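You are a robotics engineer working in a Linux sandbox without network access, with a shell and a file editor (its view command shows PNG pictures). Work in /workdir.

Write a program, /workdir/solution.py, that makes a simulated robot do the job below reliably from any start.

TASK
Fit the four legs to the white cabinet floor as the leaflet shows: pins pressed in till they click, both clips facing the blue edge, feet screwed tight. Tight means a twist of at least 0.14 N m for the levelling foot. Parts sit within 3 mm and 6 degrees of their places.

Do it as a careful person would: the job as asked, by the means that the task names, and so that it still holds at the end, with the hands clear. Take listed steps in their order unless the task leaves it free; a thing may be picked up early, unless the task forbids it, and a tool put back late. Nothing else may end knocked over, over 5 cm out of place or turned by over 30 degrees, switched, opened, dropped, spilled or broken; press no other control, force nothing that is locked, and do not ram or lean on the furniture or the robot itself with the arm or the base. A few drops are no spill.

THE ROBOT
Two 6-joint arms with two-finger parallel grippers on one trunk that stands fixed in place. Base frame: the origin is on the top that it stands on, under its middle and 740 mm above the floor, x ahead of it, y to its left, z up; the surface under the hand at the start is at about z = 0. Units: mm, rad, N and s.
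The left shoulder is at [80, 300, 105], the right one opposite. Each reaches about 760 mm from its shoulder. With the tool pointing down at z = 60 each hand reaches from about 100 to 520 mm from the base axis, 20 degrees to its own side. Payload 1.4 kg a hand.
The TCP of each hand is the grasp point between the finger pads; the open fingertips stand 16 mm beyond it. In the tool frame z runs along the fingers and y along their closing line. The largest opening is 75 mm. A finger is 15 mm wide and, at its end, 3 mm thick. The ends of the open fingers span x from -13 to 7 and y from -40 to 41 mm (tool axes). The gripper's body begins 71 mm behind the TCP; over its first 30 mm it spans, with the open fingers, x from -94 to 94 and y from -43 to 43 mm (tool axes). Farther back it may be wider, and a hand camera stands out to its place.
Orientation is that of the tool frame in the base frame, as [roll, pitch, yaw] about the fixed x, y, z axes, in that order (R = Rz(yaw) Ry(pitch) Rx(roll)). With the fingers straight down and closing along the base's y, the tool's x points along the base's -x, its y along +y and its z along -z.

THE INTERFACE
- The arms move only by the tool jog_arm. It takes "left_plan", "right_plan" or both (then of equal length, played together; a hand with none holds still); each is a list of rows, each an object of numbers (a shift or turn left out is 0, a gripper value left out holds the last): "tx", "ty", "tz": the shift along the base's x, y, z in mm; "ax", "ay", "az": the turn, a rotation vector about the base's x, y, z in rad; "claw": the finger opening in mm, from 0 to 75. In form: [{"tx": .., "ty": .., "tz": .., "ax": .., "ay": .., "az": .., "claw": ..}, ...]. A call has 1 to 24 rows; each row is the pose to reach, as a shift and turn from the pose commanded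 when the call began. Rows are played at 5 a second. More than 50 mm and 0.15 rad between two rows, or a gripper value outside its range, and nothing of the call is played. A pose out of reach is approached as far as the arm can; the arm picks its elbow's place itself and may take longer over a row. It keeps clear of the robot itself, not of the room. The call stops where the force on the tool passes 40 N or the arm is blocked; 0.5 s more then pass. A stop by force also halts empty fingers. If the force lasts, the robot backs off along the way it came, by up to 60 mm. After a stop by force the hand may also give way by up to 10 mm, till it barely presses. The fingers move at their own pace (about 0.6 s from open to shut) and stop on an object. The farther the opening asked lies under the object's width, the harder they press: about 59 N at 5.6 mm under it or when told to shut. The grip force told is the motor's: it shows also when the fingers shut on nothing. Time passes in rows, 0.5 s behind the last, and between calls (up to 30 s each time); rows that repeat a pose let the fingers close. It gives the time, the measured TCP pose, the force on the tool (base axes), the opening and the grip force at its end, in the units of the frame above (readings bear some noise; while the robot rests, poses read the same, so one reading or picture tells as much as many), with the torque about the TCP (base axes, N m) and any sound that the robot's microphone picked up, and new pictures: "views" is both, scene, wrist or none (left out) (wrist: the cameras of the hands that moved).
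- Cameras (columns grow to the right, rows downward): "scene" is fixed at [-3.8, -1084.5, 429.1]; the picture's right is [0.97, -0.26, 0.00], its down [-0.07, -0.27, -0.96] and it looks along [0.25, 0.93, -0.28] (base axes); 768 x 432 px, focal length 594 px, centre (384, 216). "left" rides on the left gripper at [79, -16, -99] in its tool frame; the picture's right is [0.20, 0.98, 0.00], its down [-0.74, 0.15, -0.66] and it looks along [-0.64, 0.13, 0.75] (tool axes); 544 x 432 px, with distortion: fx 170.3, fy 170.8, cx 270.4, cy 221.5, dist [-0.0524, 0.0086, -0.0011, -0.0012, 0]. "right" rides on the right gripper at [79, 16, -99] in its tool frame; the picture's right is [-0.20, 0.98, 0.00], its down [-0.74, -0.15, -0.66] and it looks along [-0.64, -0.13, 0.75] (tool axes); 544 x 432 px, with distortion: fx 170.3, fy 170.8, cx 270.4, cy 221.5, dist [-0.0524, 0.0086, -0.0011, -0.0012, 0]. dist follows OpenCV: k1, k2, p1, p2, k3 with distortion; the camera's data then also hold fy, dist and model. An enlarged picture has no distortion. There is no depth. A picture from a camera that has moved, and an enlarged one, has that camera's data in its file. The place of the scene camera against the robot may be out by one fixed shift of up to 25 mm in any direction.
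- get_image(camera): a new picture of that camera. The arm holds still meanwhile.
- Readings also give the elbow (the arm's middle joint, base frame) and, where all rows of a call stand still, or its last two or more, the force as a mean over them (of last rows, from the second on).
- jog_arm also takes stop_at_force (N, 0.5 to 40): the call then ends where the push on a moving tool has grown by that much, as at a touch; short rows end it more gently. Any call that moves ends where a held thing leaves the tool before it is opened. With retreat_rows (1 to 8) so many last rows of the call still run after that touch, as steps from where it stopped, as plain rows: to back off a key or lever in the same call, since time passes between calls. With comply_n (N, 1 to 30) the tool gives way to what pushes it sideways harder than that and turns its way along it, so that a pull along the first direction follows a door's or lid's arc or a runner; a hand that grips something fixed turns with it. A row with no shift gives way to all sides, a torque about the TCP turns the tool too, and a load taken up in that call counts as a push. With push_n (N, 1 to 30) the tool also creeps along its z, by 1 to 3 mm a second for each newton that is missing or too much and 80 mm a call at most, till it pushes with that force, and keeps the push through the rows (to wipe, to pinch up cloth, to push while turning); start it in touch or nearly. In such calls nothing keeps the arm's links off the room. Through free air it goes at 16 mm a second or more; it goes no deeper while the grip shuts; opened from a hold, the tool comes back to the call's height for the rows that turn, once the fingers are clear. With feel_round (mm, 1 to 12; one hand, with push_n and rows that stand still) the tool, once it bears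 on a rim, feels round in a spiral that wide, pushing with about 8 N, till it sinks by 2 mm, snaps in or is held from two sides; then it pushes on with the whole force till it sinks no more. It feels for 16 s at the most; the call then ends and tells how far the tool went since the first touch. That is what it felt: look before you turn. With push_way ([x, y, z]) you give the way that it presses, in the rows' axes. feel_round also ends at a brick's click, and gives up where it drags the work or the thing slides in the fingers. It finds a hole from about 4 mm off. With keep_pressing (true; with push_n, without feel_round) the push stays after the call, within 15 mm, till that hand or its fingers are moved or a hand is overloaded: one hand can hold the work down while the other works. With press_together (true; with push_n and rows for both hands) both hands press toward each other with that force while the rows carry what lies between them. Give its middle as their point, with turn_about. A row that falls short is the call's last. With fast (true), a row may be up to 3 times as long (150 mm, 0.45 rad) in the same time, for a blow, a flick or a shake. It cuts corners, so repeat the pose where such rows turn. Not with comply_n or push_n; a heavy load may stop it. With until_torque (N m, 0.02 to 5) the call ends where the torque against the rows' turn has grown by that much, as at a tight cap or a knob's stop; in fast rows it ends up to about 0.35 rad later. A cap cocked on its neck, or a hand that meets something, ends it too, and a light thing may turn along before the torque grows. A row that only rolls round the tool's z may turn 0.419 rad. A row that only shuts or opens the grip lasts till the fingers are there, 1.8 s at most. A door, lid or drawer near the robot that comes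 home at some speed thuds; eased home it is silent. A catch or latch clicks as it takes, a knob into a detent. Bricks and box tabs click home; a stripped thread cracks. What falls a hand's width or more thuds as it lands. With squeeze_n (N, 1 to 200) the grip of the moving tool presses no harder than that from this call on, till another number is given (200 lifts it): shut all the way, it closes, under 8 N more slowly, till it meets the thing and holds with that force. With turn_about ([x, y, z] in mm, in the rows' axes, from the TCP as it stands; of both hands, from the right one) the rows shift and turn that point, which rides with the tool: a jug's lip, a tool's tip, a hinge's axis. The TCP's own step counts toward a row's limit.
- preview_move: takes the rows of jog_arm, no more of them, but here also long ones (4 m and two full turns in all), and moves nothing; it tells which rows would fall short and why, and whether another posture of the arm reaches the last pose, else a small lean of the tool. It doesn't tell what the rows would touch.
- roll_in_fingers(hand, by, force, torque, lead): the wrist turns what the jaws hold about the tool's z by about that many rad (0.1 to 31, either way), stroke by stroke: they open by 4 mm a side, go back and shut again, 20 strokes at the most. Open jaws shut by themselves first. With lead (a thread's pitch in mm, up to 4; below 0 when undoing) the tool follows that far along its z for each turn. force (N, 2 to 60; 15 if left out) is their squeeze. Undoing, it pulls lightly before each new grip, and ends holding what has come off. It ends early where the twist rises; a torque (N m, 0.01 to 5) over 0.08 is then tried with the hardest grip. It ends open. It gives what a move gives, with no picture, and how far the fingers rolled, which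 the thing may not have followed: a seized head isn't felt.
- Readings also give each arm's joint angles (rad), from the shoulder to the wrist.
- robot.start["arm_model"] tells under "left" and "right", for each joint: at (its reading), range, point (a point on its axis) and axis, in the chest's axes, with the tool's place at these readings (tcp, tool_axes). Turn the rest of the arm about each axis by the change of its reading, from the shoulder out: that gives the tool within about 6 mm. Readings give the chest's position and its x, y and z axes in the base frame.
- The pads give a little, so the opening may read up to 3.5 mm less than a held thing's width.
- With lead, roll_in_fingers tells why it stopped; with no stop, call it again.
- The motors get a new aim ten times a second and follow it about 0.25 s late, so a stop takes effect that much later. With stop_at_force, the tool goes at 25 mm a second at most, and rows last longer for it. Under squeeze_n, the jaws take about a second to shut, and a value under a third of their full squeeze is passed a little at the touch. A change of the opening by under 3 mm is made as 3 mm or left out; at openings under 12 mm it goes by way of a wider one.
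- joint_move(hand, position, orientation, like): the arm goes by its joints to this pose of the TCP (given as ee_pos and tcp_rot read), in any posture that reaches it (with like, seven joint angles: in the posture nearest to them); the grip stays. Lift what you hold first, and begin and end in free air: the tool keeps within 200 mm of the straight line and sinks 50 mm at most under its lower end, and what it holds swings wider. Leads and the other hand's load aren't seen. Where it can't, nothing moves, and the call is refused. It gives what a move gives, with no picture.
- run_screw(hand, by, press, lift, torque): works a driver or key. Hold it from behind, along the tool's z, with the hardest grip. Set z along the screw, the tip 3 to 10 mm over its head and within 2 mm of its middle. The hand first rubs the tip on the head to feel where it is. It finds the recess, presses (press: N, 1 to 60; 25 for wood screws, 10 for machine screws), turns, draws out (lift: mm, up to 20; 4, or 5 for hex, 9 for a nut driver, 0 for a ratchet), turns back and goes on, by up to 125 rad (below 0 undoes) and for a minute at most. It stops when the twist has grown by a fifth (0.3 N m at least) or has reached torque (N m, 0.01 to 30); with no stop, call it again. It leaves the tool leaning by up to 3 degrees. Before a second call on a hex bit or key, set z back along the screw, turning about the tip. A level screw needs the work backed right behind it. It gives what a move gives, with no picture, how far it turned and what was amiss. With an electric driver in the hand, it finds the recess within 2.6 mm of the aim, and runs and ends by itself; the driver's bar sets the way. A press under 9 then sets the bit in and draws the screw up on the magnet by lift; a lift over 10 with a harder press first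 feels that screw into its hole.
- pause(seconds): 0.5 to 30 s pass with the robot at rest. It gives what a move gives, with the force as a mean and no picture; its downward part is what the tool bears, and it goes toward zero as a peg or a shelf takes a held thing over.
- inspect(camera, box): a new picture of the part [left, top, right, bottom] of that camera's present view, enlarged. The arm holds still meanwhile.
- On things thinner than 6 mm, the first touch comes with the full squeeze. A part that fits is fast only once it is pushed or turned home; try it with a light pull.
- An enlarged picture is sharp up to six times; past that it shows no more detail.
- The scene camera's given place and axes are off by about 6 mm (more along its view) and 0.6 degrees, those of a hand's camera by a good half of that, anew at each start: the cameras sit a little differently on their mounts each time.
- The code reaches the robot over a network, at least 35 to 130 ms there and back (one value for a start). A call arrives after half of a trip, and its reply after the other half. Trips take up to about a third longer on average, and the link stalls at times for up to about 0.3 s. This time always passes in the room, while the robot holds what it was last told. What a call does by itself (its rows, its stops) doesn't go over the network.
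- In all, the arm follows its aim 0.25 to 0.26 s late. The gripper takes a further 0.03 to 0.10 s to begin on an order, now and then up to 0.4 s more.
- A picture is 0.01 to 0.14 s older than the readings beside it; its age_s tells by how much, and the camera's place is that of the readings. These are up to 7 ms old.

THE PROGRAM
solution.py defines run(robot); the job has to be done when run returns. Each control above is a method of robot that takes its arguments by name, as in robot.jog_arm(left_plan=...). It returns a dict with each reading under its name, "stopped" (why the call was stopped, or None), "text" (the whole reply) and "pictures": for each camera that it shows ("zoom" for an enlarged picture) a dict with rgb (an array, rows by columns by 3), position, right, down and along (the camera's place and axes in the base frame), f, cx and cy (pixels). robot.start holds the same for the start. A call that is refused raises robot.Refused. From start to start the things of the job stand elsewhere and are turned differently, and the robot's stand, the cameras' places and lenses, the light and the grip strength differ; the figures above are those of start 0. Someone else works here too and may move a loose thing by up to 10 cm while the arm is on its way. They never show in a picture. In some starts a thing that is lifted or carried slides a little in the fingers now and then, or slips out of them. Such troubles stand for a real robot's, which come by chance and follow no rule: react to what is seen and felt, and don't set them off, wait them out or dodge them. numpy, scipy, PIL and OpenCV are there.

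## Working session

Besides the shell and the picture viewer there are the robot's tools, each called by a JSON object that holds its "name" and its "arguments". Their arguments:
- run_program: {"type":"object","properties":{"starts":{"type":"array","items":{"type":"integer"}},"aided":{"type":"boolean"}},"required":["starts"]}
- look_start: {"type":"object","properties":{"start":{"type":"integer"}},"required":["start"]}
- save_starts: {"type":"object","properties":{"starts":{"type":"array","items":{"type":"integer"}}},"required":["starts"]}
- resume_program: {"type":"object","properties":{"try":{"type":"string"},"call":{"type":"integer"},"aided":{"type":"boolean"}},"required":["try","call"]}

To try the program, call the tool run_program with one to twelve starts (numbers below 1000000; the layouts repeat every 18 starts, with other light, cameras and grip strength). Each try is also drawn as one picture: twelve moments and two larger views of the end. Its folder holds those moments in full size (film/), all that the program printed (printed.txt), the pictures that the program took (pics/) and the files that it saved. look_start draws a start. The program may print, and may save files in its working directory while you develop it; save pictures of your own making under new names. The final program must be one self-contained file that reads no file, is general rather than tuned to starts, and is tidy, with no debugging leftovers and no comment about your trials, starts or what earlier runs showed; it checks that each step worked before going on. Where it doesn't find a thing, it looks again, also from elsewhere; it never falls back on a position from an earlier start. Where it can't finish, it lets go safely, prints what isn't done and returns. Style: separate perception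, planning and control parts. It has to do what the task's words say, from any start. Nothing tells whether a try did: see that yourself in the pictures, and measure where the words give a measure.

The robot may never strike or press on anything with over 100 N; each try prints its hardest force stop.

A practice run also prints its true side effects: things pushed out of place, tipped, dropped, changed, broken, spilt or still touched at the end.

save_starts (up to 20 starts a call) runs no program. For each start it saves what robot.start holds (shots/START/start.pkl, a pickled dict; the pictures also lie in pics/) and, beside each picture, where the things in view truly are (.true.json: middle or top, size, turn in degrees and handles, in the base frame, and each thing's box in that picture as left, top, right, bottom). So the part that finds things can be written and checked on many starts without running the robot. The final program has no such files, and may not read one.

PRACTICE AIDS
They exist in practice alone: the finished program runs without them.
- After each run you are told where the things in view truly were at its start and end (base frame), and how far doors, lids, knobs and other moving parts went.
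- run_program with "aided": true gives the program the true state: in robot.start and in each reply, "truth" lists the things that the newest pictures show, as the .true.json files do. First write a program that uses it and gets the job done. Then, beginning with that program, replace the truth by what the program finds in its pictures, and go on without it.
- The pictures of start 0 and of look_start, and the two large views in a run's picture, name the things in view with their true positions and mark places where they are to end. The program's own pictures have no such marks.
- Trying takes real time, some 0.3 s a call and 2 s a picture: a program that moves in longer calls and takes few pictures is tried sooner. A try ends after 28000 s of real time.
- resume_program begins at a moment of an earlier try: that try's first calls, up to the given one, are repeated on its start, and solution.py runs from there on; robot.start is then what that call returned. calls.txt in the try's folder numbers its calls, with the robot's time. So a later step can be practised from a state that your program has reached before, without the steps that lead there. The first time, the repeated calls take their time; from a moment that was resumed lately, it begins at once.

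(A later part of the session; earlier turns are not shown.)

View /workdir/pics/m0.png

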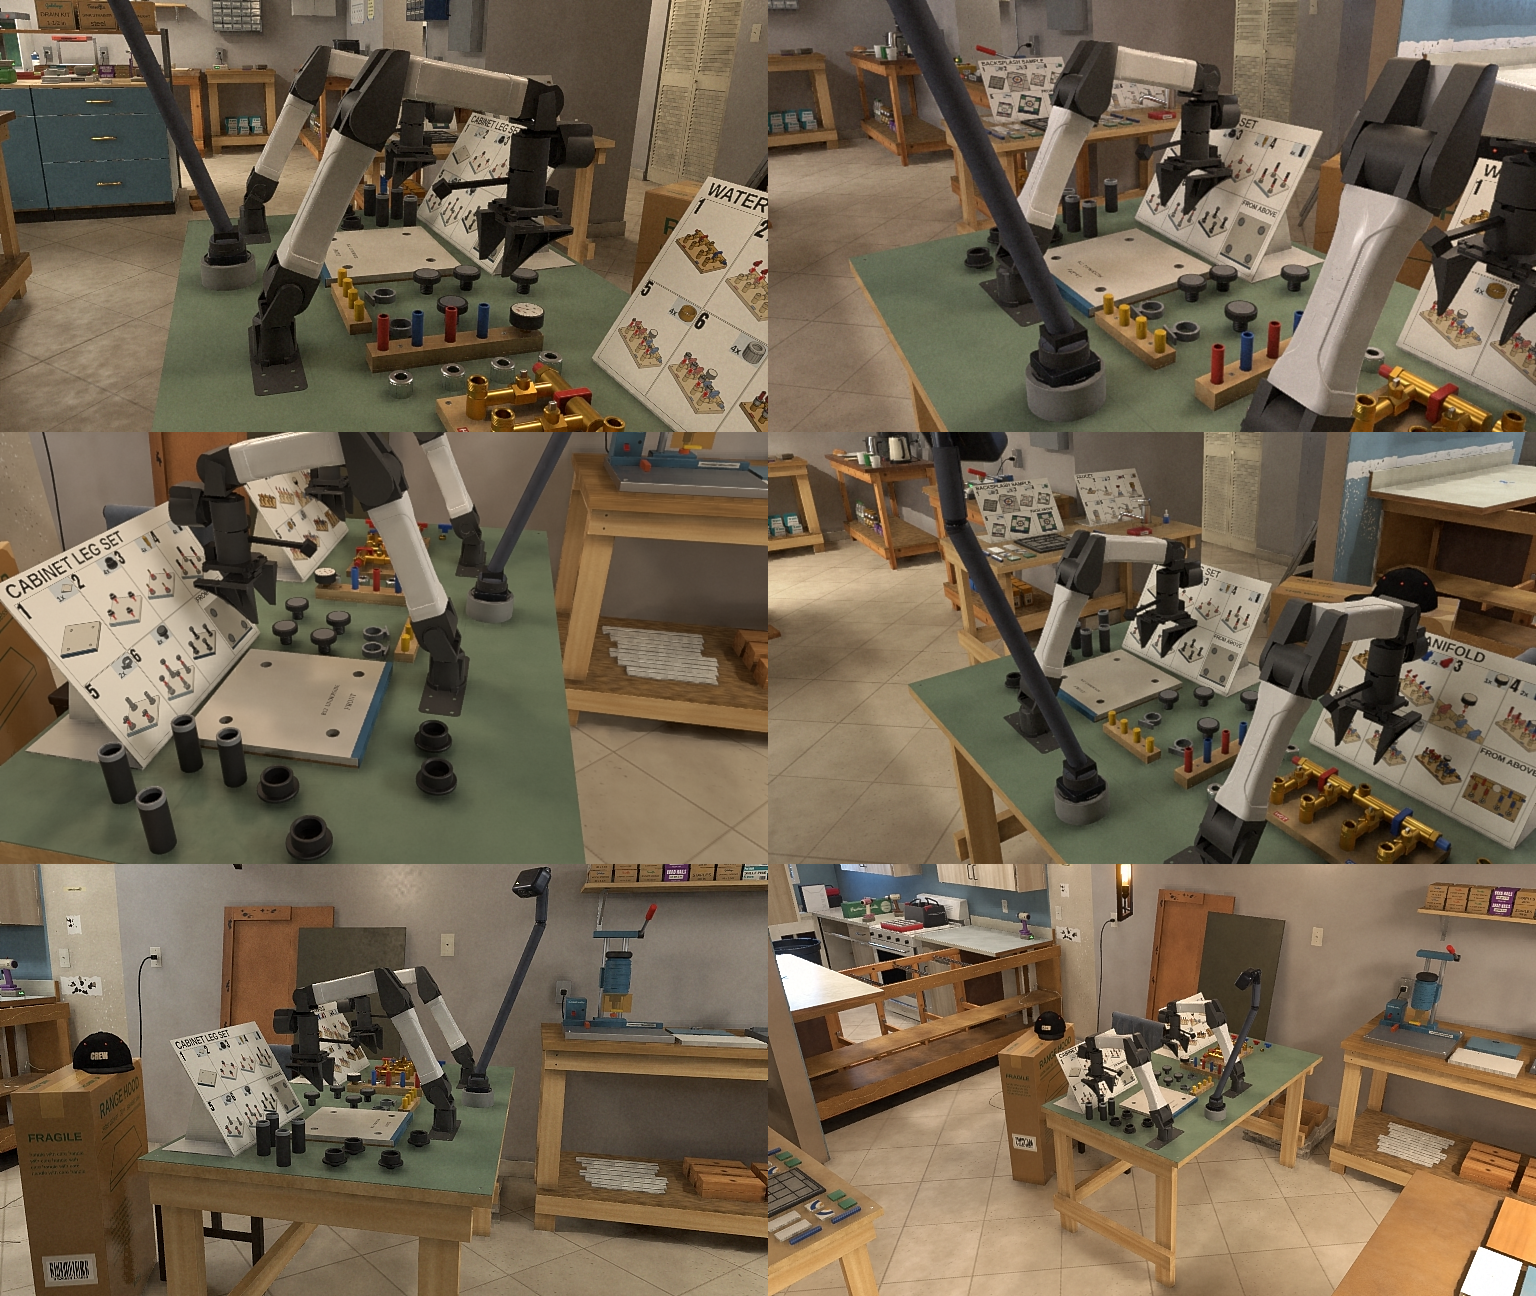

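View /workdir/pics/m1.png

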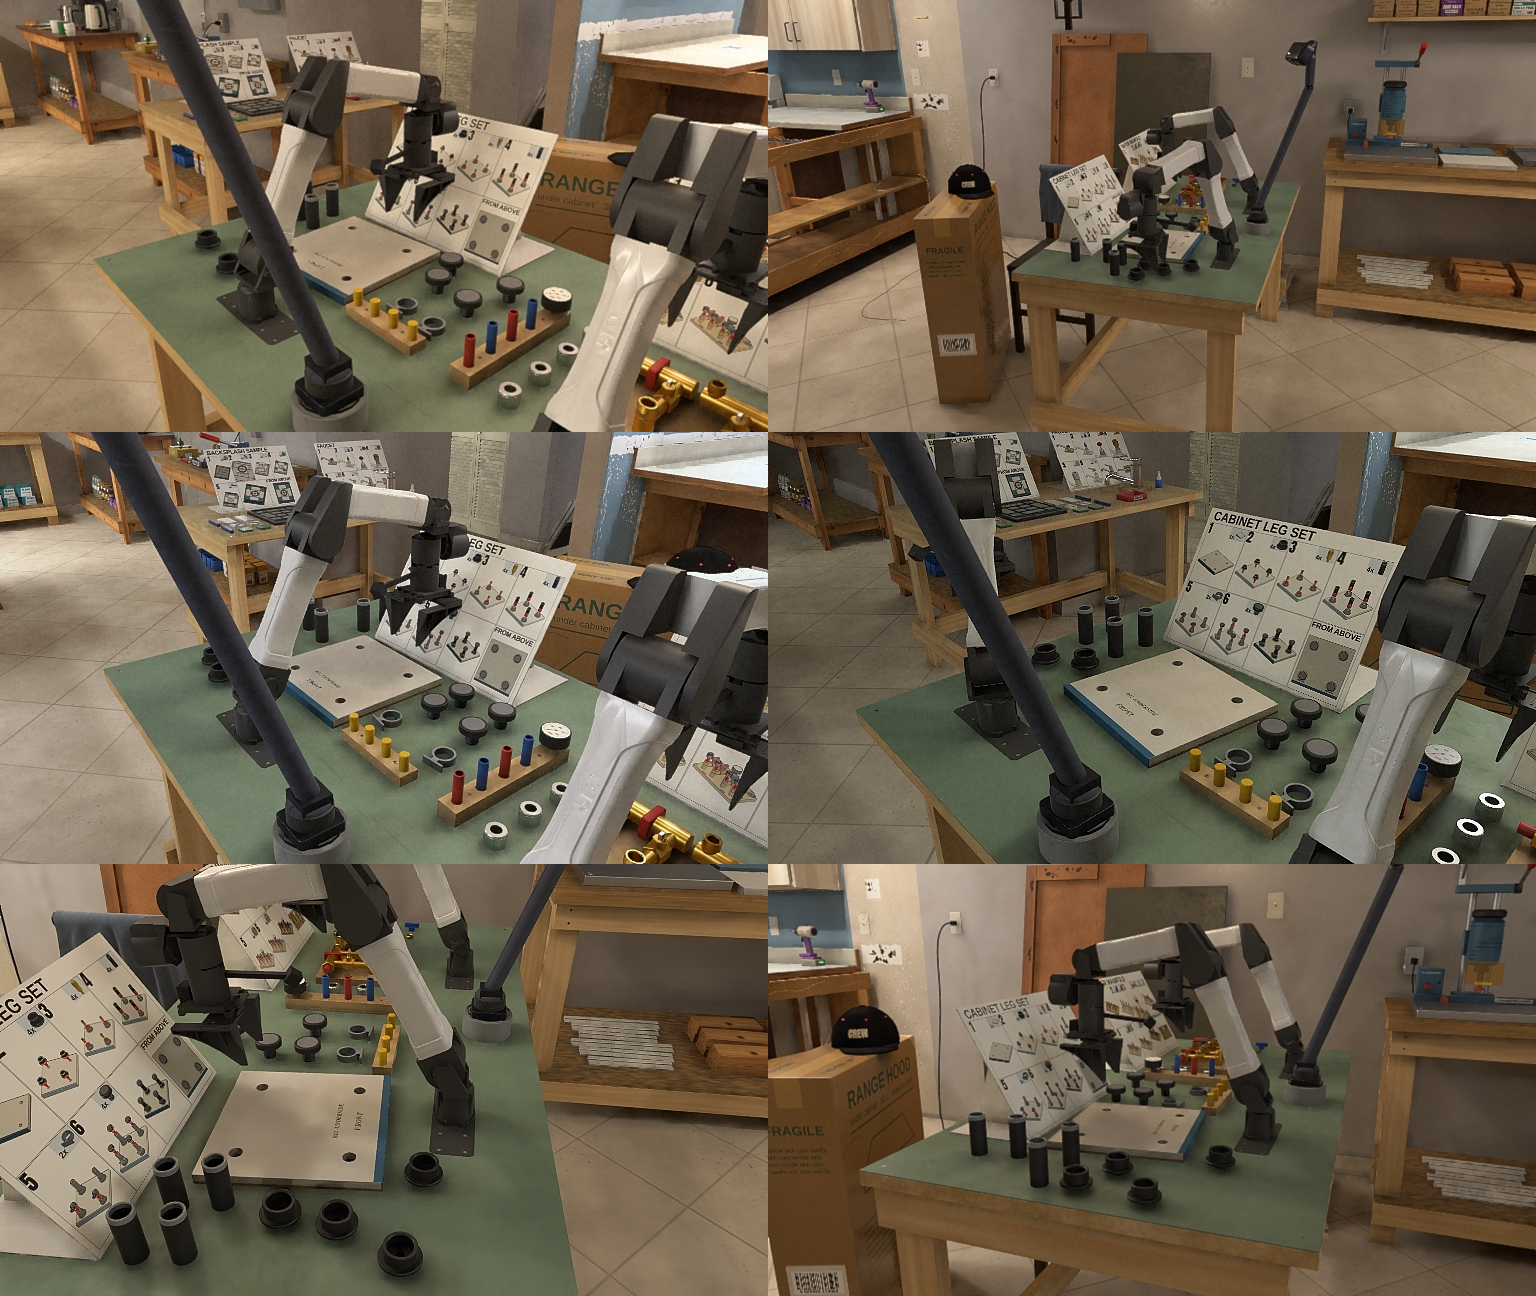

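View /workdir/pics/m2.png

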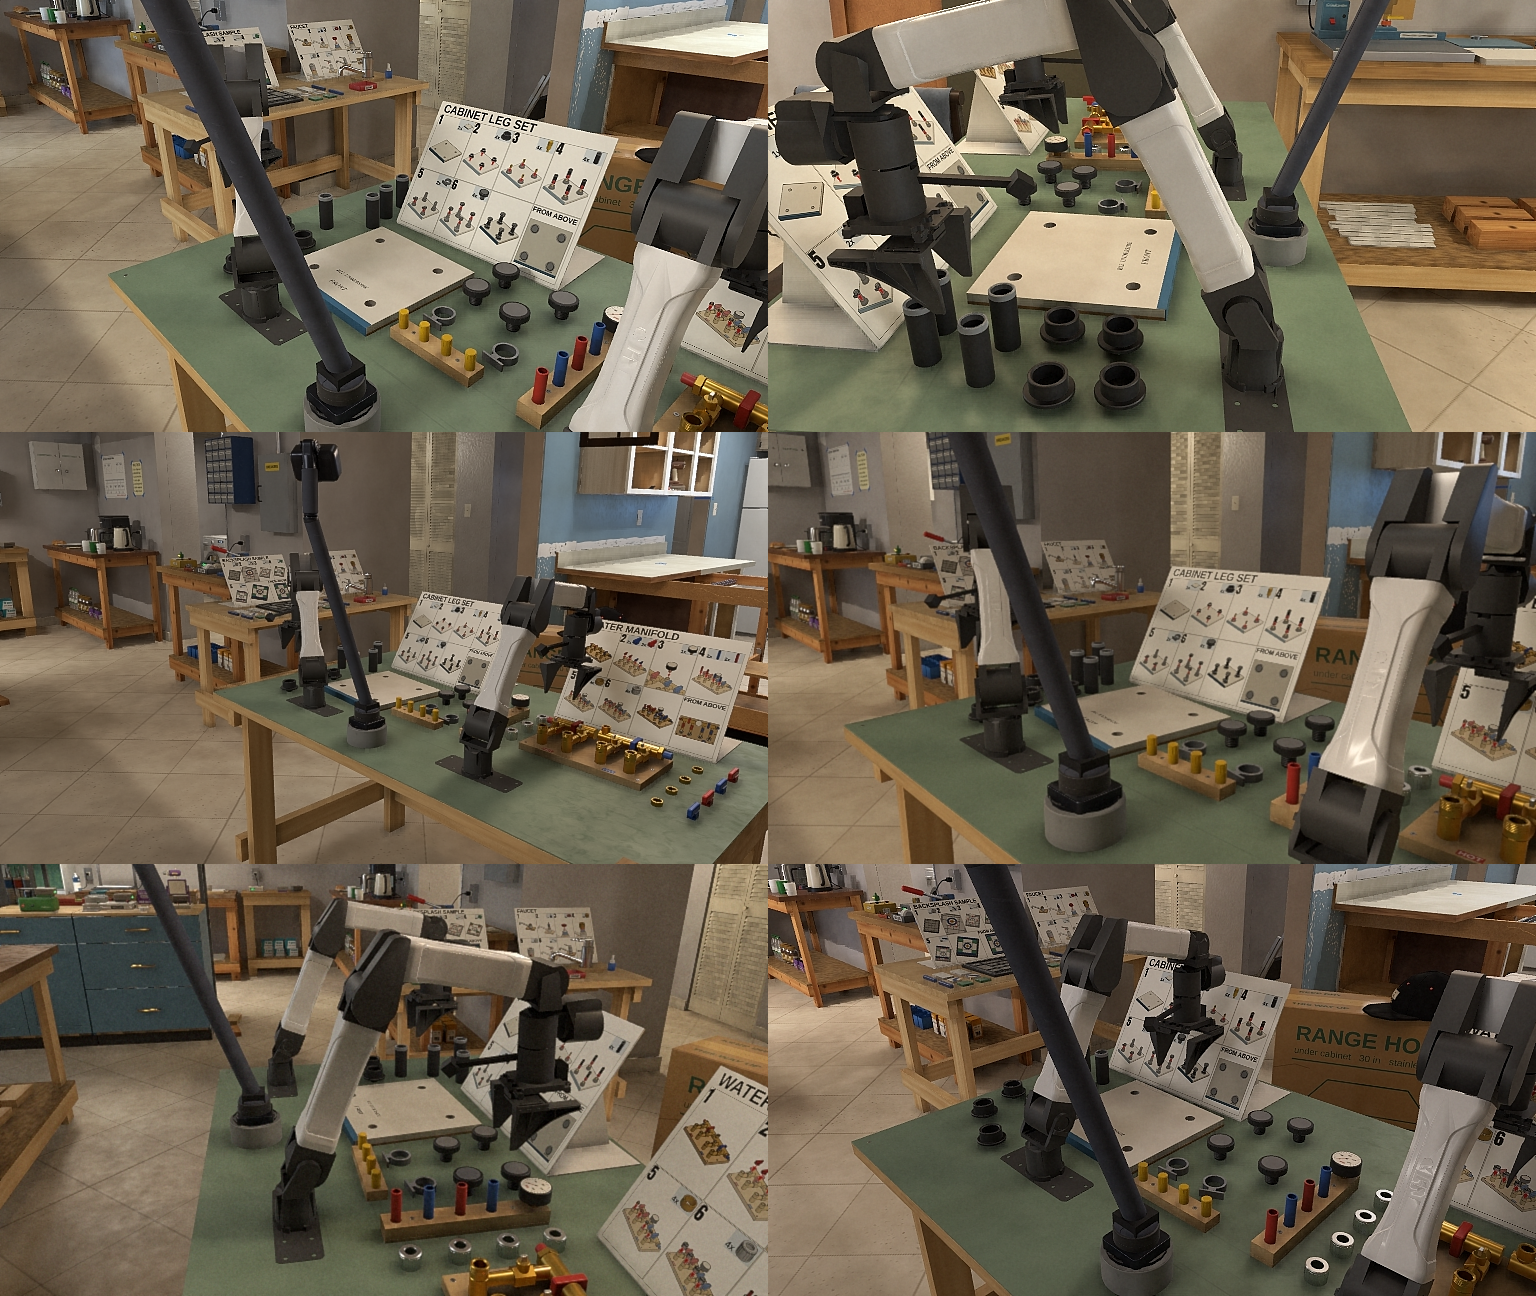

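{"name": "look_start", "arguments": {"start": 2}}

```text
time_s: 0.0
left_ee_pos: [392.4, 296.5, 113.9]
left_tcp_rot: [-3.136, -0.04, -3.14]
left_contact_force: [1.0, -0.4, 0.3]
left_wrist_torque: [0.01, 0.03, 0.02]
left_finger_gap: 75.1
left_finger_force: 0.0
left_joint angles: [0.007, 0.447, 0.0, 1.328, 1.407, 1.566, 0.009]
left_elbow: [194.0, 299.0, 343.1]
right_ee_pos: [398.4, -296.3, 119.5]
right_tcp_rot: [3.134, -0.031, -3.141]
right_contact_force: [0.5, 0.5, -0.4]
right_wrist_torque: [0.01, 0.01, 0.03]
right_finger_gap: 75.1
right_finger_force: 0.0
right_joint angles: [0.007, 0.464, 0.0, 1.278, 1.431, 1.564, 0.007]
right_elbow: [198.0, -299.0, 340.9]
chest position: [0.1, -0.1, 105.0]
chest axes: [[1.0, 0.0, 0.0], [0.0, 1.0, 0.0], [0.0, 0.0, 1.0]]
pictures: runs/002_start2/pics/000_scene.png, runs/002_start2/pics/000_right.png, runs/002_start2/pics/000_left.png
```

```bash
cd /workdir && cat > solution.py <<'EOF'
def run(robot):
    for box in ([400,90,620,300],[420,110,520,200],[500,125,610,215],[400,170,500,250],[480,190,590,290],[385,290,530,400],[455,255,590,345],[290,220,480,340]):
        r=robot.inspect(camera="scene", box=box)
        print(r["text"][:300], r["pictures"]["zoom"]["rgb"].shape)
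EOF
```

```text
(no output)
```

{"name": "run_program", "arguments": {"starts": [12]}}

```text
start 12: the program ran to its end; ended at 1 s after 8 calls; force stops 0; side effects: none; picture: runs/003_start12/film.png
truly, at the start (base frame, mm): cabinet floor middle [286.0, 256.0, 9.0], turned -91.0 degrees; leg socket middle [170.0, 450.0, 18.0], turned -90.0 degrees; leg tube middle [352.0, 497.0, 40.0], turned -91.0 degrees; toe kick clip middle [274.0, 71.0, 7.0], turned -92.0 degrees; leg socket middle [99.0, 451.0, 18.0], turned -96.0 degrees; leg tube middle [492.0, 447.0, 40.0], turned -100.0 degrees; toe kick clip middle [267.0, -61.0, 7.0], turned -97.0 degrees; leg socket middle [251.0, 449.0, 18.0], turned -107.0 degrees; leg tube middle [433.0, 429.0, 40.0], turned -108.0 degrees; leg socket middle [261.0, 541.0, 18.0], turned -98.0 degrees; leg tube middle [567.0, 469.0, 40.0], turned -71.0 degrees; locking pin middle [195.0, 84.0, 27.0], turned -90.0 degrees; levelling foot middle [359.0, 66.0, 19.0], turned -76.0 degrees; locking pin middle [195.0, 38.0, 27.0], turned -90.0 degrees; levelling foot middle [344.0, -26.0, 19.0], turned -89.0 degrees; locking pin middle [195.0, -8.0, 27.0], turned -90.0 degrees
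truly, at the end (base frame, mm): cabinet floor middle [286.0, 256.0, 9.0], turned -91.0 degrees; leg socket middle [170.0, 450.0, 18.0], turned -90.0 degrees; leg tube middle [352.0, 497.0, 40.0], turned -91.0 degrees; toe kick clip middle [274.0, 71.0, 7.0], turned -92.0 degrees; leg socket middle [99.0, 451.0, 18.0], turned -96.0 degrees; leg tube middle [492.0, 447.0, 40.0], turned -100.0 degrees; toe kick clip middle [267.0, -61.0, 7.0], turned -97.0 degrees; leg socket middle [251.0, 449.0, 18.0], turned -107.0 degrees; leg tube middle [433.0, 429.0, 40.0], turned -108.0 degrees; leg socket middle [261.0, 541.0, 18.0], turned -98.0 degrees; leg tube middle [567.0, 469.0, 40.0], turned -71.0 degrees; locking pin middle [195.0, 84.0, 27.0], turned -90.0 degrees; levelling foot middle [359.0, 66.0, 19.0], turned -76.0 degrees; locking pin middle [195.0, 38.0, 27.0], turned -90.0 degrees; levelling foot middle [344.0, -26.0, 19.0], turned -89.0 degrees; locking pin middle [195.0, -8.0, 27.0], turned -90.0 degrees
2.06 times; it has an f, cx and cy of its own (432, 768, 3)
4.80 times; it has an f, cx and cy of its own (432, 768, 3)
4.80 times; it has an f, cx and cy of its own (432, 768, 3)
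5.40 times; it has an f, cx and cy of its own (432, 768, 3)
4.32 times; it has an f, cx and cy of its own (432, 768, 3)
3.93 times; it has an f, cx and cy of its own (432, 768, 3)
4.80 times; it has an f, cx and cy of its own (432, 768, 3)
3.60 times; it has an f, cx and cy of its own (432, 768, 3)
```

View /workdir/runs/002_start2/pics/000_scene.png

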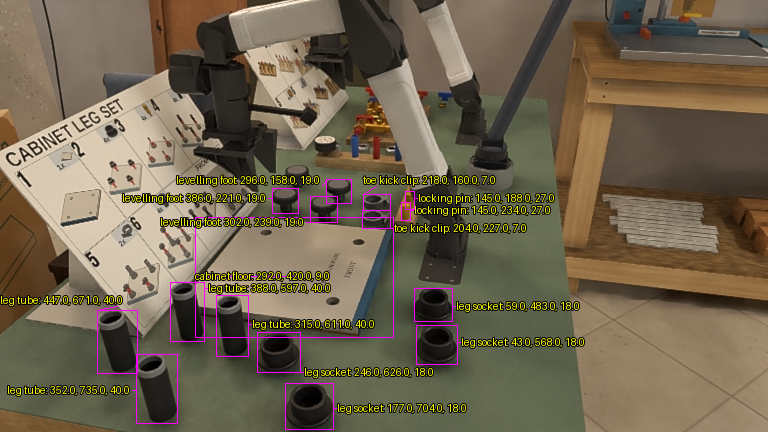

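```bash
cd /workdir && ls runs/003_start12 runs/003_start12/pics && python3 -c "
import cv2,numpy as np,glob
f=sorted(glob.glob('/workdir/runs/003_start12/pics/*zoom*.png'))
a=[cv2.imread(x) for x in f]
cv2.imwrite('/workdir/pics/a.png',np.vstack([np.hstack(a[1:3]),np.hstack(a[3:5])]))
cv2.imwrite('/workdir/pics/b.png',np.vstack([np.hstack([a[0],a[5]]),np.hstack(a[6:8])]))
"
```

```text
runs/003_start12:
calls.txt
film
film.png
pics
printed.txt
solution.py

runs/003_start12/pics:
000_left.json
000_left.png
000_right.json
000_right.png
000_scene.json
000_scene.png
001_zoom.json
001_zoom.png
002_zoom.json
002_zoom.png
003_zoom.json
003_zoom.png
004_zoom.json
004_zoom.png
005_zoom.json
005_zoom.png
006_zoom.json
006_zoom.png
007_zoom.json
007_zoom.png
008_zoom.json
008_zoom.png
```

View /workdir/pics/a.png

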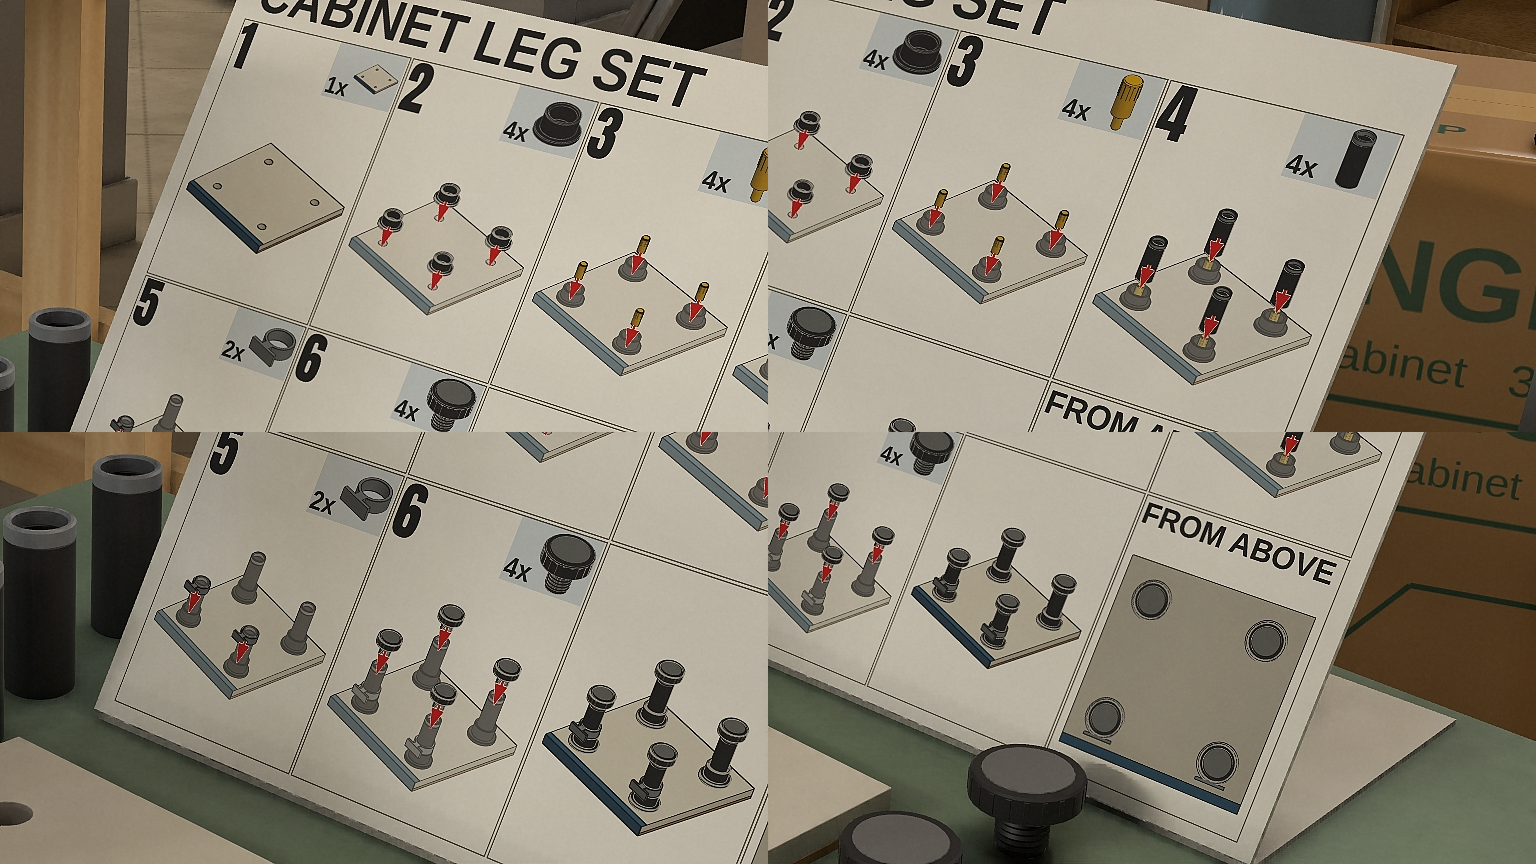

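View /workdir/pics/b.png

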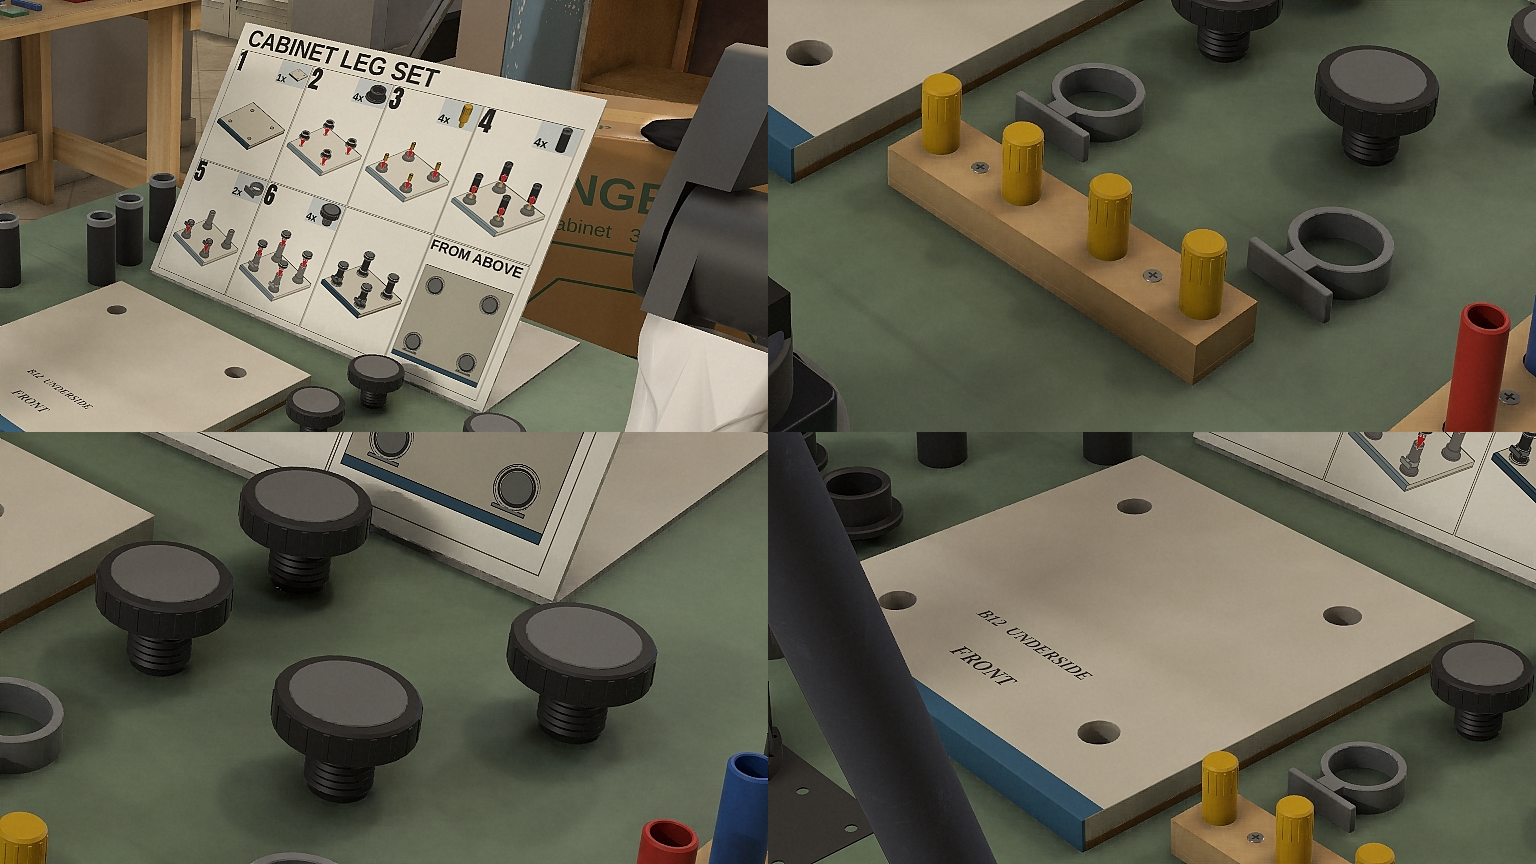

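```bash
cd /workdir && cat > solution.py <<'EOF'
def run(robot):
    for box in ([245,300,395,420],[130,275,260,395],[260,130,400,220]):
        r=robot.inspect(camera="scene", box=box)
    for box in ([150,0,400,140],[180,100,400,250]):
        r=robot.inspect(camera="left", box=box)
        p=r["pictures"]["zoom"]
        print(r["text"], {k:(v if k!='rgb' else v.shape) for k,v in p.items()})
    r=robot.inspect(camera="left", box=[0,0,544,432])
    p=r["pictures"]["zoom"]
    print(r["text"], {k:(v if k!='rgb' else v.shape) for k,v in p.items()})
    r=robot.get_image(camera="left")
    print(r["text"], r.keys())
    print([x for x in dir(robot)])
EOF
```

```text
(no output)
```

{"name": "run_program", "arguments": {"starts": [13]}}

```text
start 13: the program ran to its end; ended at 1 s after 7 calls; force stops 0; side effects: none; picture: runs/004_start13/film.png
truly, at the start (base frame, mm): cabinet floor middle [288.0, 58.0, 9.0], turned -94.0 degrees; leg socket middle [216.0, 262.0, 18.0], turned -91.0 degrees; leg tube middle [354.0, 266.0, 40.0], turned -88.0 degrees; toe kick clip middle [277.0, -143.0, 7.0], turned -72.0 degrees; leg socket middle [206.0, 353.0, 18.0], turned -81.0 degrees; leg tube middle [367.0, 330.0, 40.0], turned -92.0 degrees; toe kick clip middle [257.0, -241.0, 7.0], turned -96.0 degrees; leg socket middle [289.0, 250.0, 18.0], turned -94.0 degrees; leg tube middle [443.0, 240.0, 40.0], turned -107.0 degrees; leg socket middle [282.0, 356.0, 18.0], turned -83.0 degrees; leg tube middle [440.0, 301.0, 40.0], turned -60.0 degrees; locking pin middle [195.0, -116.0, 27.0], turned -90.0 degrees; levelling foot middle [359.0, -155.0, 19.0], turned -92.0 degrees; levelling foot middle [344.0, -244.0, 19.0], turned -74.0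 degrees; levelling foot middle [444.0, -157.0, 19.0], turned -95.0 degrees; levelling foot middle [419.0, -269.0, 19.0], turned -97.0 degrees
truly, at the end (base frame, mm): cabinet floor middle [288.0, 58.0, 9.0], turned -94.0 degrees; leg socket middle [216.0, 262.0, 18.0], turned -91.0 degrees; leg tube middle [354.0, 266.0, 40.0], turned -88.0 degrees; toe kick clip middle [277.0, -143.0, 7.0], turned -72.0 degrees; leg socket middle [206.0, 353.0, 18.0], turned -81.0 degrees; leg tube middle [367.0, 330.0, 40.0], turned -92.0 degrees; toe kick clip middle [257.0, -241.0, 7.0], turned -96.0 degrees; leg socket middle [289.0, 250.0, 18.0], turned -94.0 degrees; leg tube middle [443.0, 240.0, 40.0], turned -107.0 degrees; leg socket middle [282.0, 356.0, 18.0], turned -83.0 degrees; leg tube middle [440.0, 301.0, 40.0], turned -60.0 degrees; locking pin middle [195.0, -116.0, 27.0], turned -90.0 degrees; levelling foot middle [359.0, -155.0, 19.0], turned -92.0 degrees; levelling foot middle [344.0, -244.0, 19.0], turned -74.0 degrees; levelling foot middle [444.0, -157.0, 19.0], turned -95.0 degrees; levelling foot middle [419.0, -269.0, 19.0], turned -97.0 degrees
2.01 times; it has an f, cx and cy of its own {'position': array([320.8, 279.3, 205.3]), 'right': array([-0.2029,  0.9792, -0.0036]), 'down': array([0.7491, 0.1575, 0.6434]), 'along': array([ 0.6306,  0.1278, -0.7655]), 'f': 342.8, 'cx': 260.0, 'cy': 484.4, 'age_s': 0.027, 'rgb': (435, 544, 3)}
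2.36 times; it has an f, cx and cy of its own {'position': array([320.8, 279.3, 205.3]), 'right': array([-0.2029,  0.9792, -0.0036]), 'down': array([0.7491, 0.1575, 0.6434]), 'along': array([ 0.6306,  0.1278, -0.7655]), 'f': 402.2, 'cx': 220.8, 'cy': 333.1, 'age_s': 0.029, 'rgb': (435, 544, 3)}
0.92 times; it has an f, cx and cy of its own {'position': array([320.8, 279.3, 205.3]), 'right': array([-0.2029,  0.9792, -0.0036]), 'down': array([0.7491, 0.1575, 0.6434]), 'along': array([ 0.6306,  0.1278, -0.7655]), 'f': 156.7, 'cx': 268.5, 'cy': 221.4, 'age_s': 0.042, 'rgb': (435, 544, 3)}
taken dict_keys(['stopped', 'text', 'taken', 'pictures'])
['Refused', '__class__', '__delattr__', '__dict__', '__dir__', '__doc__', '__eq__', '__firstlineno__', '__format__', '__ge__', '__getattr__', '__getattribute__', '__getstate__', '__gt__', '__hash__', '__init__', '__init_subclass__', '__le__', '__lt__', '__module__', '__ne__', '__new__', '__reduce__', '__reduce_ex__', '__repr__', '__setattr__', '__sizeof__', '__static_attributes__', '__str__', '__subclasshook__', '__weakref__', '_answer', '_n', 'start']
```

```bash
cd /workdir && cat > mont.py <<'EOF'
import cv2,numpy as np,sys,glob
def mont(files,out,cols=2,scale=1.0,gain=1.0,label=True):
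    a=[cv2.imread(x) if isinstance(x,str) else x for x in files]
    if gain!=1.0: a=[(255*(x/255.)**(1/gain)).astype(np.uint8) for x in a]
    if scale!=1: a=[cv2.resize(x,None,fx=scale,fy=scale,interpolation=cv2.INTER_AREA if scale<1 else cv2.INTER_CUBIC) for x in a]
    h=max(x.shape[0] for x in a);w=max(x.shape[1] for x in a)
    rows=(len(a)+cols-1)//cols
    o=np.zeros((rows*h,cols*w,3),np.uint8)
    for i,x in enumerate(a):
        x=x.copy()
        if label and isinstance(files[i],str): cv2.putText(x,files[i].split('/')[-1][:-4],(3,14),0,0.45,(0,255,255),1)
        o[i//cols*h:i//cols*h+x.shape[0],i%cols*w:i%cols*w+x.shape[1]]=x
    cv2.imwrite(out,o)
if __name__=='__main__':
    import argparse
    p=argparse.ArgumentParser();p.add_argument('f',nargs='+');p.add_argument('-o',default='/workdir/pics/a.png');p.add_argument('-c',type=int,default=2);p.add_argument('-s',type=float,default=1);p.add_argument('-g',type=float,default=1)
    a=p.parse_args();mont(a.f,a.o,a.c,a.s,a.g)
EOF
python3 mont.py runs/004_start13/pics/00[1245]_zoom.png -g 1.6
```

```text
(no output)
```

View /workdir/pics/a.png

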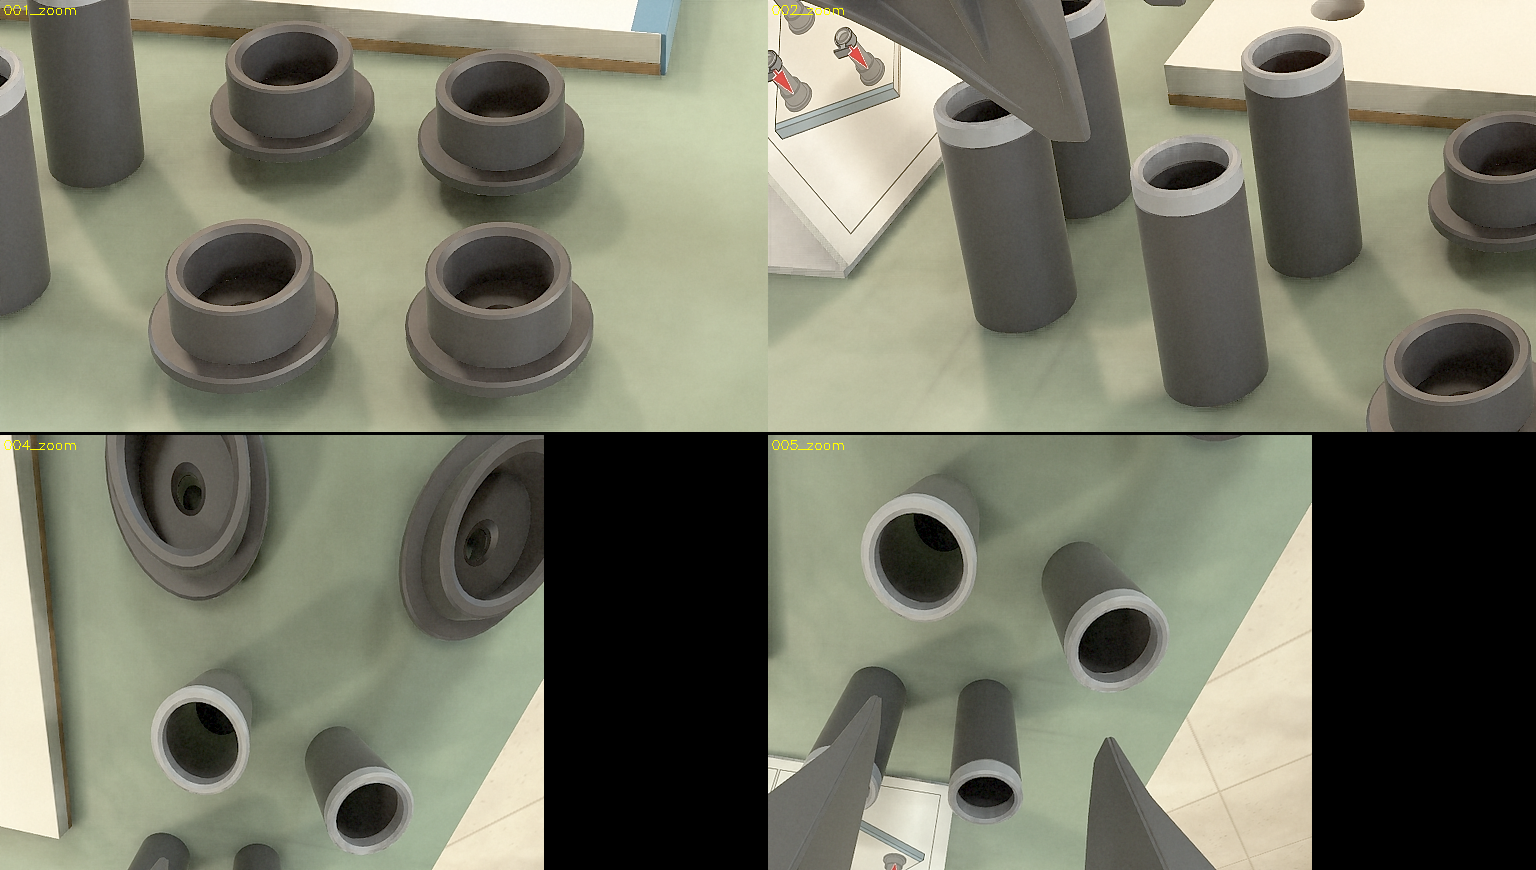

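```bash
cd /workdir && cat > kin.py <<'EOF'
import numpy as np, pickle
from scipy.spatial.transform import Rotation as Rot
class Chain:
    def __init__(s, m, chest):
        idx=[0,1,3,4,5,6]
        s.at=np.array(m['at'])[idx]; s.rng=np.array(m['range'])[idx]
        s.pt=np.array(m['point'])[idx]+chest; s.ax=np.array(m['axis'])[idx]
        s.ax/=np.linalg.norm(s.ax,axis=1)[:,None]
        s.tcp=np.array(m['tcp'])+chest
        U,_,V=np.linalg.svd(np.array(m['tool_axes']).T); s.R=U@V
    def fk(s,q):
        R=np.eye(3);t=np.zeros(3);P=[];A=[]
        for i in range(6):
            P.append(R@s.pt[i]+t);A.append(R@s.ax[i])
            Ri=Rot.from_rotvec(s.ax[i]*(q[i]-s.at[i])).as_matrix()
            t=t+R@(s.pt[i]-Ri@s.pt[i]);R=R@Ri
        return R@s.tcp+t,R@s.R,np.array(P),np.array(A)
    def ik(s,p,R,q0):
        q=q0.copy()
        for it in range(60):
            pp,RR,P,A=s.fk(q)
            e=np.r_[p-pp,200*Rot.from_matrix(R@RR.T).as_rotvec()]
            if np.linalg.norm(e)<.05: return q,True
            J=np.vstack([np.cross(A,pp-P).T,200*A.T])
            dq=np.linalg.solve(J.T@J+25*np.eye(6),J.T@e)
            dq*=min(1,.4/np.abs(dq).max())
            q=np.clip(q+dq,s.rng[:,0],s.rng[:,1])
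        return q,False
EOF
python3 - <<'EOF'
import sys; sys.path.insert(0,'/workdir')
from kin import *
np.set_printoptions(precision=2,suppress=True,linewidth=150)
for s in range(18):
    d=pickle.load(open(f'/workdir/shots/{s}/start.pkl','rb'))
    print(s,d['left_ee_pos'],d['left_tcp_rot'],d['right_ee_pos'],d['right_tcp_rot'],[ (round(d['pictures'][c]['f'],1),d['pictures'][c]['rgb'].shape[:2]) for c in ('left','right','scene')], d['pictures']['left'].get('dist'))
d=pickle.load(open('/workdir/shots/0/start.pkl','rb'))
c=Chain(d['arm_model']['left'],np.array(d['chest position']))
R0=np.diag([-1.,1,-1])
for z in (30,60,120,150,200):
  for yaw in (0,45,90,110):
    ok=[]
    for r in range(60,600,5):
        q0=c.at.copy(); q0[5]=np.radians(yaw)
        q,g=c.ik(np.array([60+r,300,z]),Rot.from_euler('z',yaw,degrees=True).as_matrix()@R0,q0)
        if g: ok.append(r)
    print(z,yaw,ok[0],ok[-1])
EOF
```

```text
0 [398.4, 297.2, 111.9] [-3.14, -0.016, -3.14] [398.5, -296.7, 118.9] [3.138, -0.033, 3.14] [(170.3, (432, 544)), (170.3, (432, 544)), (593.5, (432, 768))] [-0.05  0.01 -0.   -0.    0.  ]
1 [398.9, 296.1, 112.4] [-3.134, -0.014, 3.14] [398.4, -296.6, 119.1] [3.136, -0.03, 3.141] [(170.3, (432, 544)), (170.3, (432, 544)), (593.5, (432, 768))] [-0.05  0.01 -0.   -0.    0.  ]
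2 [392.4, 296.5, 113.9] [-3.136, -0.04, -3.14] [398.4, -296.3, 119.5] [3.134, -0.031, -3.141] [(170.3, (432, 544)), (170.3, (432, 544)), (573.6, (432, 768))] [-0.05  0.01 -0.   -0.    0.  ]
3 [398.3, 296.4, 112.2] [-3.136, -0.016, -3.142] [399.2, -296.8, 119.1] [3.137, -0.026, 3.138] [(170.3, (432, 544)), (170.3, (432, 544)), (593.5, (432, 768))] [-0.05  0.01 -0.   -0.    0.  ]
4 [397.9, 296.1, 106.1] [-3.137, -0.015, 3.141] [400.3, -296.5, 117.0] [3.136, -0.021, -3.14] [(170.3, (432, 544)), (170.3, (432, 544)), (593.5, (432, 768))] [-0.05  0.01 -0.   -0.    0.  ]
5 [399.1, 296.5, 112.0] [-3.136, -0.012, -3.14] [398.5, -295.9, 118.8] [3.134, -0.028, -3.142] [(170.3, (432, 544)), (170.3, (432, 544)), (593.5, (432, 768))] [-0.05  0.01 -0.   -0.    0.  ]
6 [398.1, 296.1, 112.2] [-3.133, -0.016, -3.142] [399.0, -296.0, 118.9] [3.135, -0.028, -3.141] [(170.3, (432, 544)), (170.3, (432, 544)), (580.7, (432, 768))] [-0.05  0.01 -0.   -0.    0.  ]
7 [188.6, 630.3, 110.7] [3.123, 0.002, -3.138] [398.6, -296.6, 119.1] [3.136, -0.031, 3.14] [(170.3, (432, 544)), (170.3, (432, 544)), (593.5, (432, 768))] [-0.05  0.01 -0.   -0.    0.  ]
8 [397.9, 296.4, 111.4] [-3.135, -0.014, 3.141] [398.8, -296.9, 117.6] [3.137, -0.028, 3.14] [(170.3, (432, 544)), (170.3, (432, 544)), (566.4, (432, 768))] [-0.05  0.01 -0.   -0.    0.  ]
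9 [192.2, 628.9, 111.4] [3.119, -0.004, -3.137] [398.3, -296.2, 118.9] [3.134, -0.032, -3.14] [(170.3, (432, 544)), (170.3, (432, 544)), (593.5, (432, 768))] [-0.05  0.01 -0.   -0.    0.  ]
10 [398.9, 296.3, 108.9] [-3.134, -0.012, -3.139] [398.6, -296.6, 118.9] [3.136, -0.03, 3.14] [(170.3, (432, 544)), (170.3, (432, 544)), (558.7, (432, 768))] [-0.05  0.01 -0.   -0.    0.  ]
11 [397.8, 296.6, 113.3] [-3.138, -0.019, -3.14] [397.7, -296.3, 120.2] [3.135, -0.033, 3.14] [(170.3, (432, 544)), (170.3, (432, 544)), (593.5, (432, 768))] [-0.05  0.01 -0.   -0.    0.  ]
12 [188.3, 629.6, 114.7] [3.124, 0.0, -3.138] [395.4, -296.2, 122.9] [3.135, -0.042, -3.141] [(170.3, (432, 544)), (170.3, (432, 544)), (559.5, (432, 768))] [-0.05  0.01 -0.   -0.    0.  ]
13 [398.1, 296.2, 105.3] [-3.135, -0.016, -3.142] [398.8, -296.2, 120.1] [3.135, -0.019, -3.141] [(170.3, (432, 544)), (170.3, (432, 544)), (593.5, (432, 768))] [-0.05  0.01 -0.   -0.    0.  ]
14 [188.1, 628.4, 102.1] [3.128, 0.0, -3.14] [398.6, -296.5, 116.3] [3.136, -0.03, 3.14] [(170.3, (432, 544)), (170.3, (432, 544)), (593.5, (432, 768))] [-0.05  0.01 -0.   -0.    0.  ]
15 [188.5, 631.1, 110.6] [3.117, 0.002, -3.137] [398.6, -296.5, 119.3] [3.135, -0.029, 3.14] [(170.3, (432, 544)), (170.3, (432, 544)), (581.5, (432, 768))] [-0.05  0.01 -0.   -0.    0.  ]
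16 [393.8, 296.3, 127.9] [-3.133, -0.035, -3.141] [396.8, -295.9, 126.7] [3.133, -0.035, -3.14] [(170.3, (432, 544)), (170.3, (432, 544)), (593.5, (432, 768))] [-0.05  0.01 -0.   -0.    0.  ]
17 [397.3, 296.1, 109.6] [-3.135, -0.021, 3.141] [399.4, -296.7, 117.2] [3.137, -0.028, 3.14] [(170.3, (432, 544)), (170.3, (432, 544)), (561.3, (432, 768))] [-0.05  0.01 -0.   -0.    0.  ]
30 0 60 460
30 45 60 470
30 90 60 500
30 110 60 515
60 0 60 440
60 45 60 455
60 90 60 485
60 110 60 500
120 0 60 390
120 45 65 400
120 90 90 430
120 110 110 445
150 0 105 345
150 45 115 355
150 90 140 385
150 110 155 400Traceback (most recent call last):
  File "<stdin>", line 17, in <module>
IndexError: list index out of range
```

```bash
cd /workdir && python3 - <<'EOF'
import json,numpy as np
np.set_printoptions(precision=1,suppress=True)
def ray(j,u,v):
    return np.array(j['position']), np.array(j['right'])*(u-j['cx'])/j['f']+np.array(j['down'])*(v-j['cy'])/j['f']+np.array(j['along'])
def hit(j,u,v,ax,val):
    o,d=ray(j,u,v); return o+d*(val-o[ax])/d[ax]
j=json.load(open('runs/003_start12/pics/001_zoom.json'))
a=hit(j,151,274,2,0);b=hit(j,483,412,2,0);print(a,b,hit(j,579,343,2,0))
print(hit(j,246,22,1,a[1]),hit(j,606,99,1,b[1]))
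j=json.load(open('runs/003_start12/pics/008_zoom.json'))
for u,v in ((1134,506),(1342,615),(1099,732),(897,600),(1143,455),(1473,621),(1086,820)): print(hit(j,u-768,v-432,2,18))
j=json.load(open('runs/003_start12/pics/006_zoom.json'))
for u,v in ((888,147),(1196,344),(1257,302)): print(hit(j,u-768,v,2,18))
EOF
```

```text
[469.9 361.7   0. ] [483.1 -43.7   0. ] [664.9 -41.2   0. ]
[612.3 361.7 258.9] [620.4 -43.7 258.3]
[358.8 298.6  18. ]
[352.7 133.5  18. ]
[187.7 139.3  18. ]
[193.9 304.9  18. ]
[409.  344.5  18. ]
[397.3  82.8  18. ]
[137.1  91.8  18. ]
[164.9  66.8  18. ]
[163.1 -92.5  18. ]
[197.  -93.5  18. ]
```

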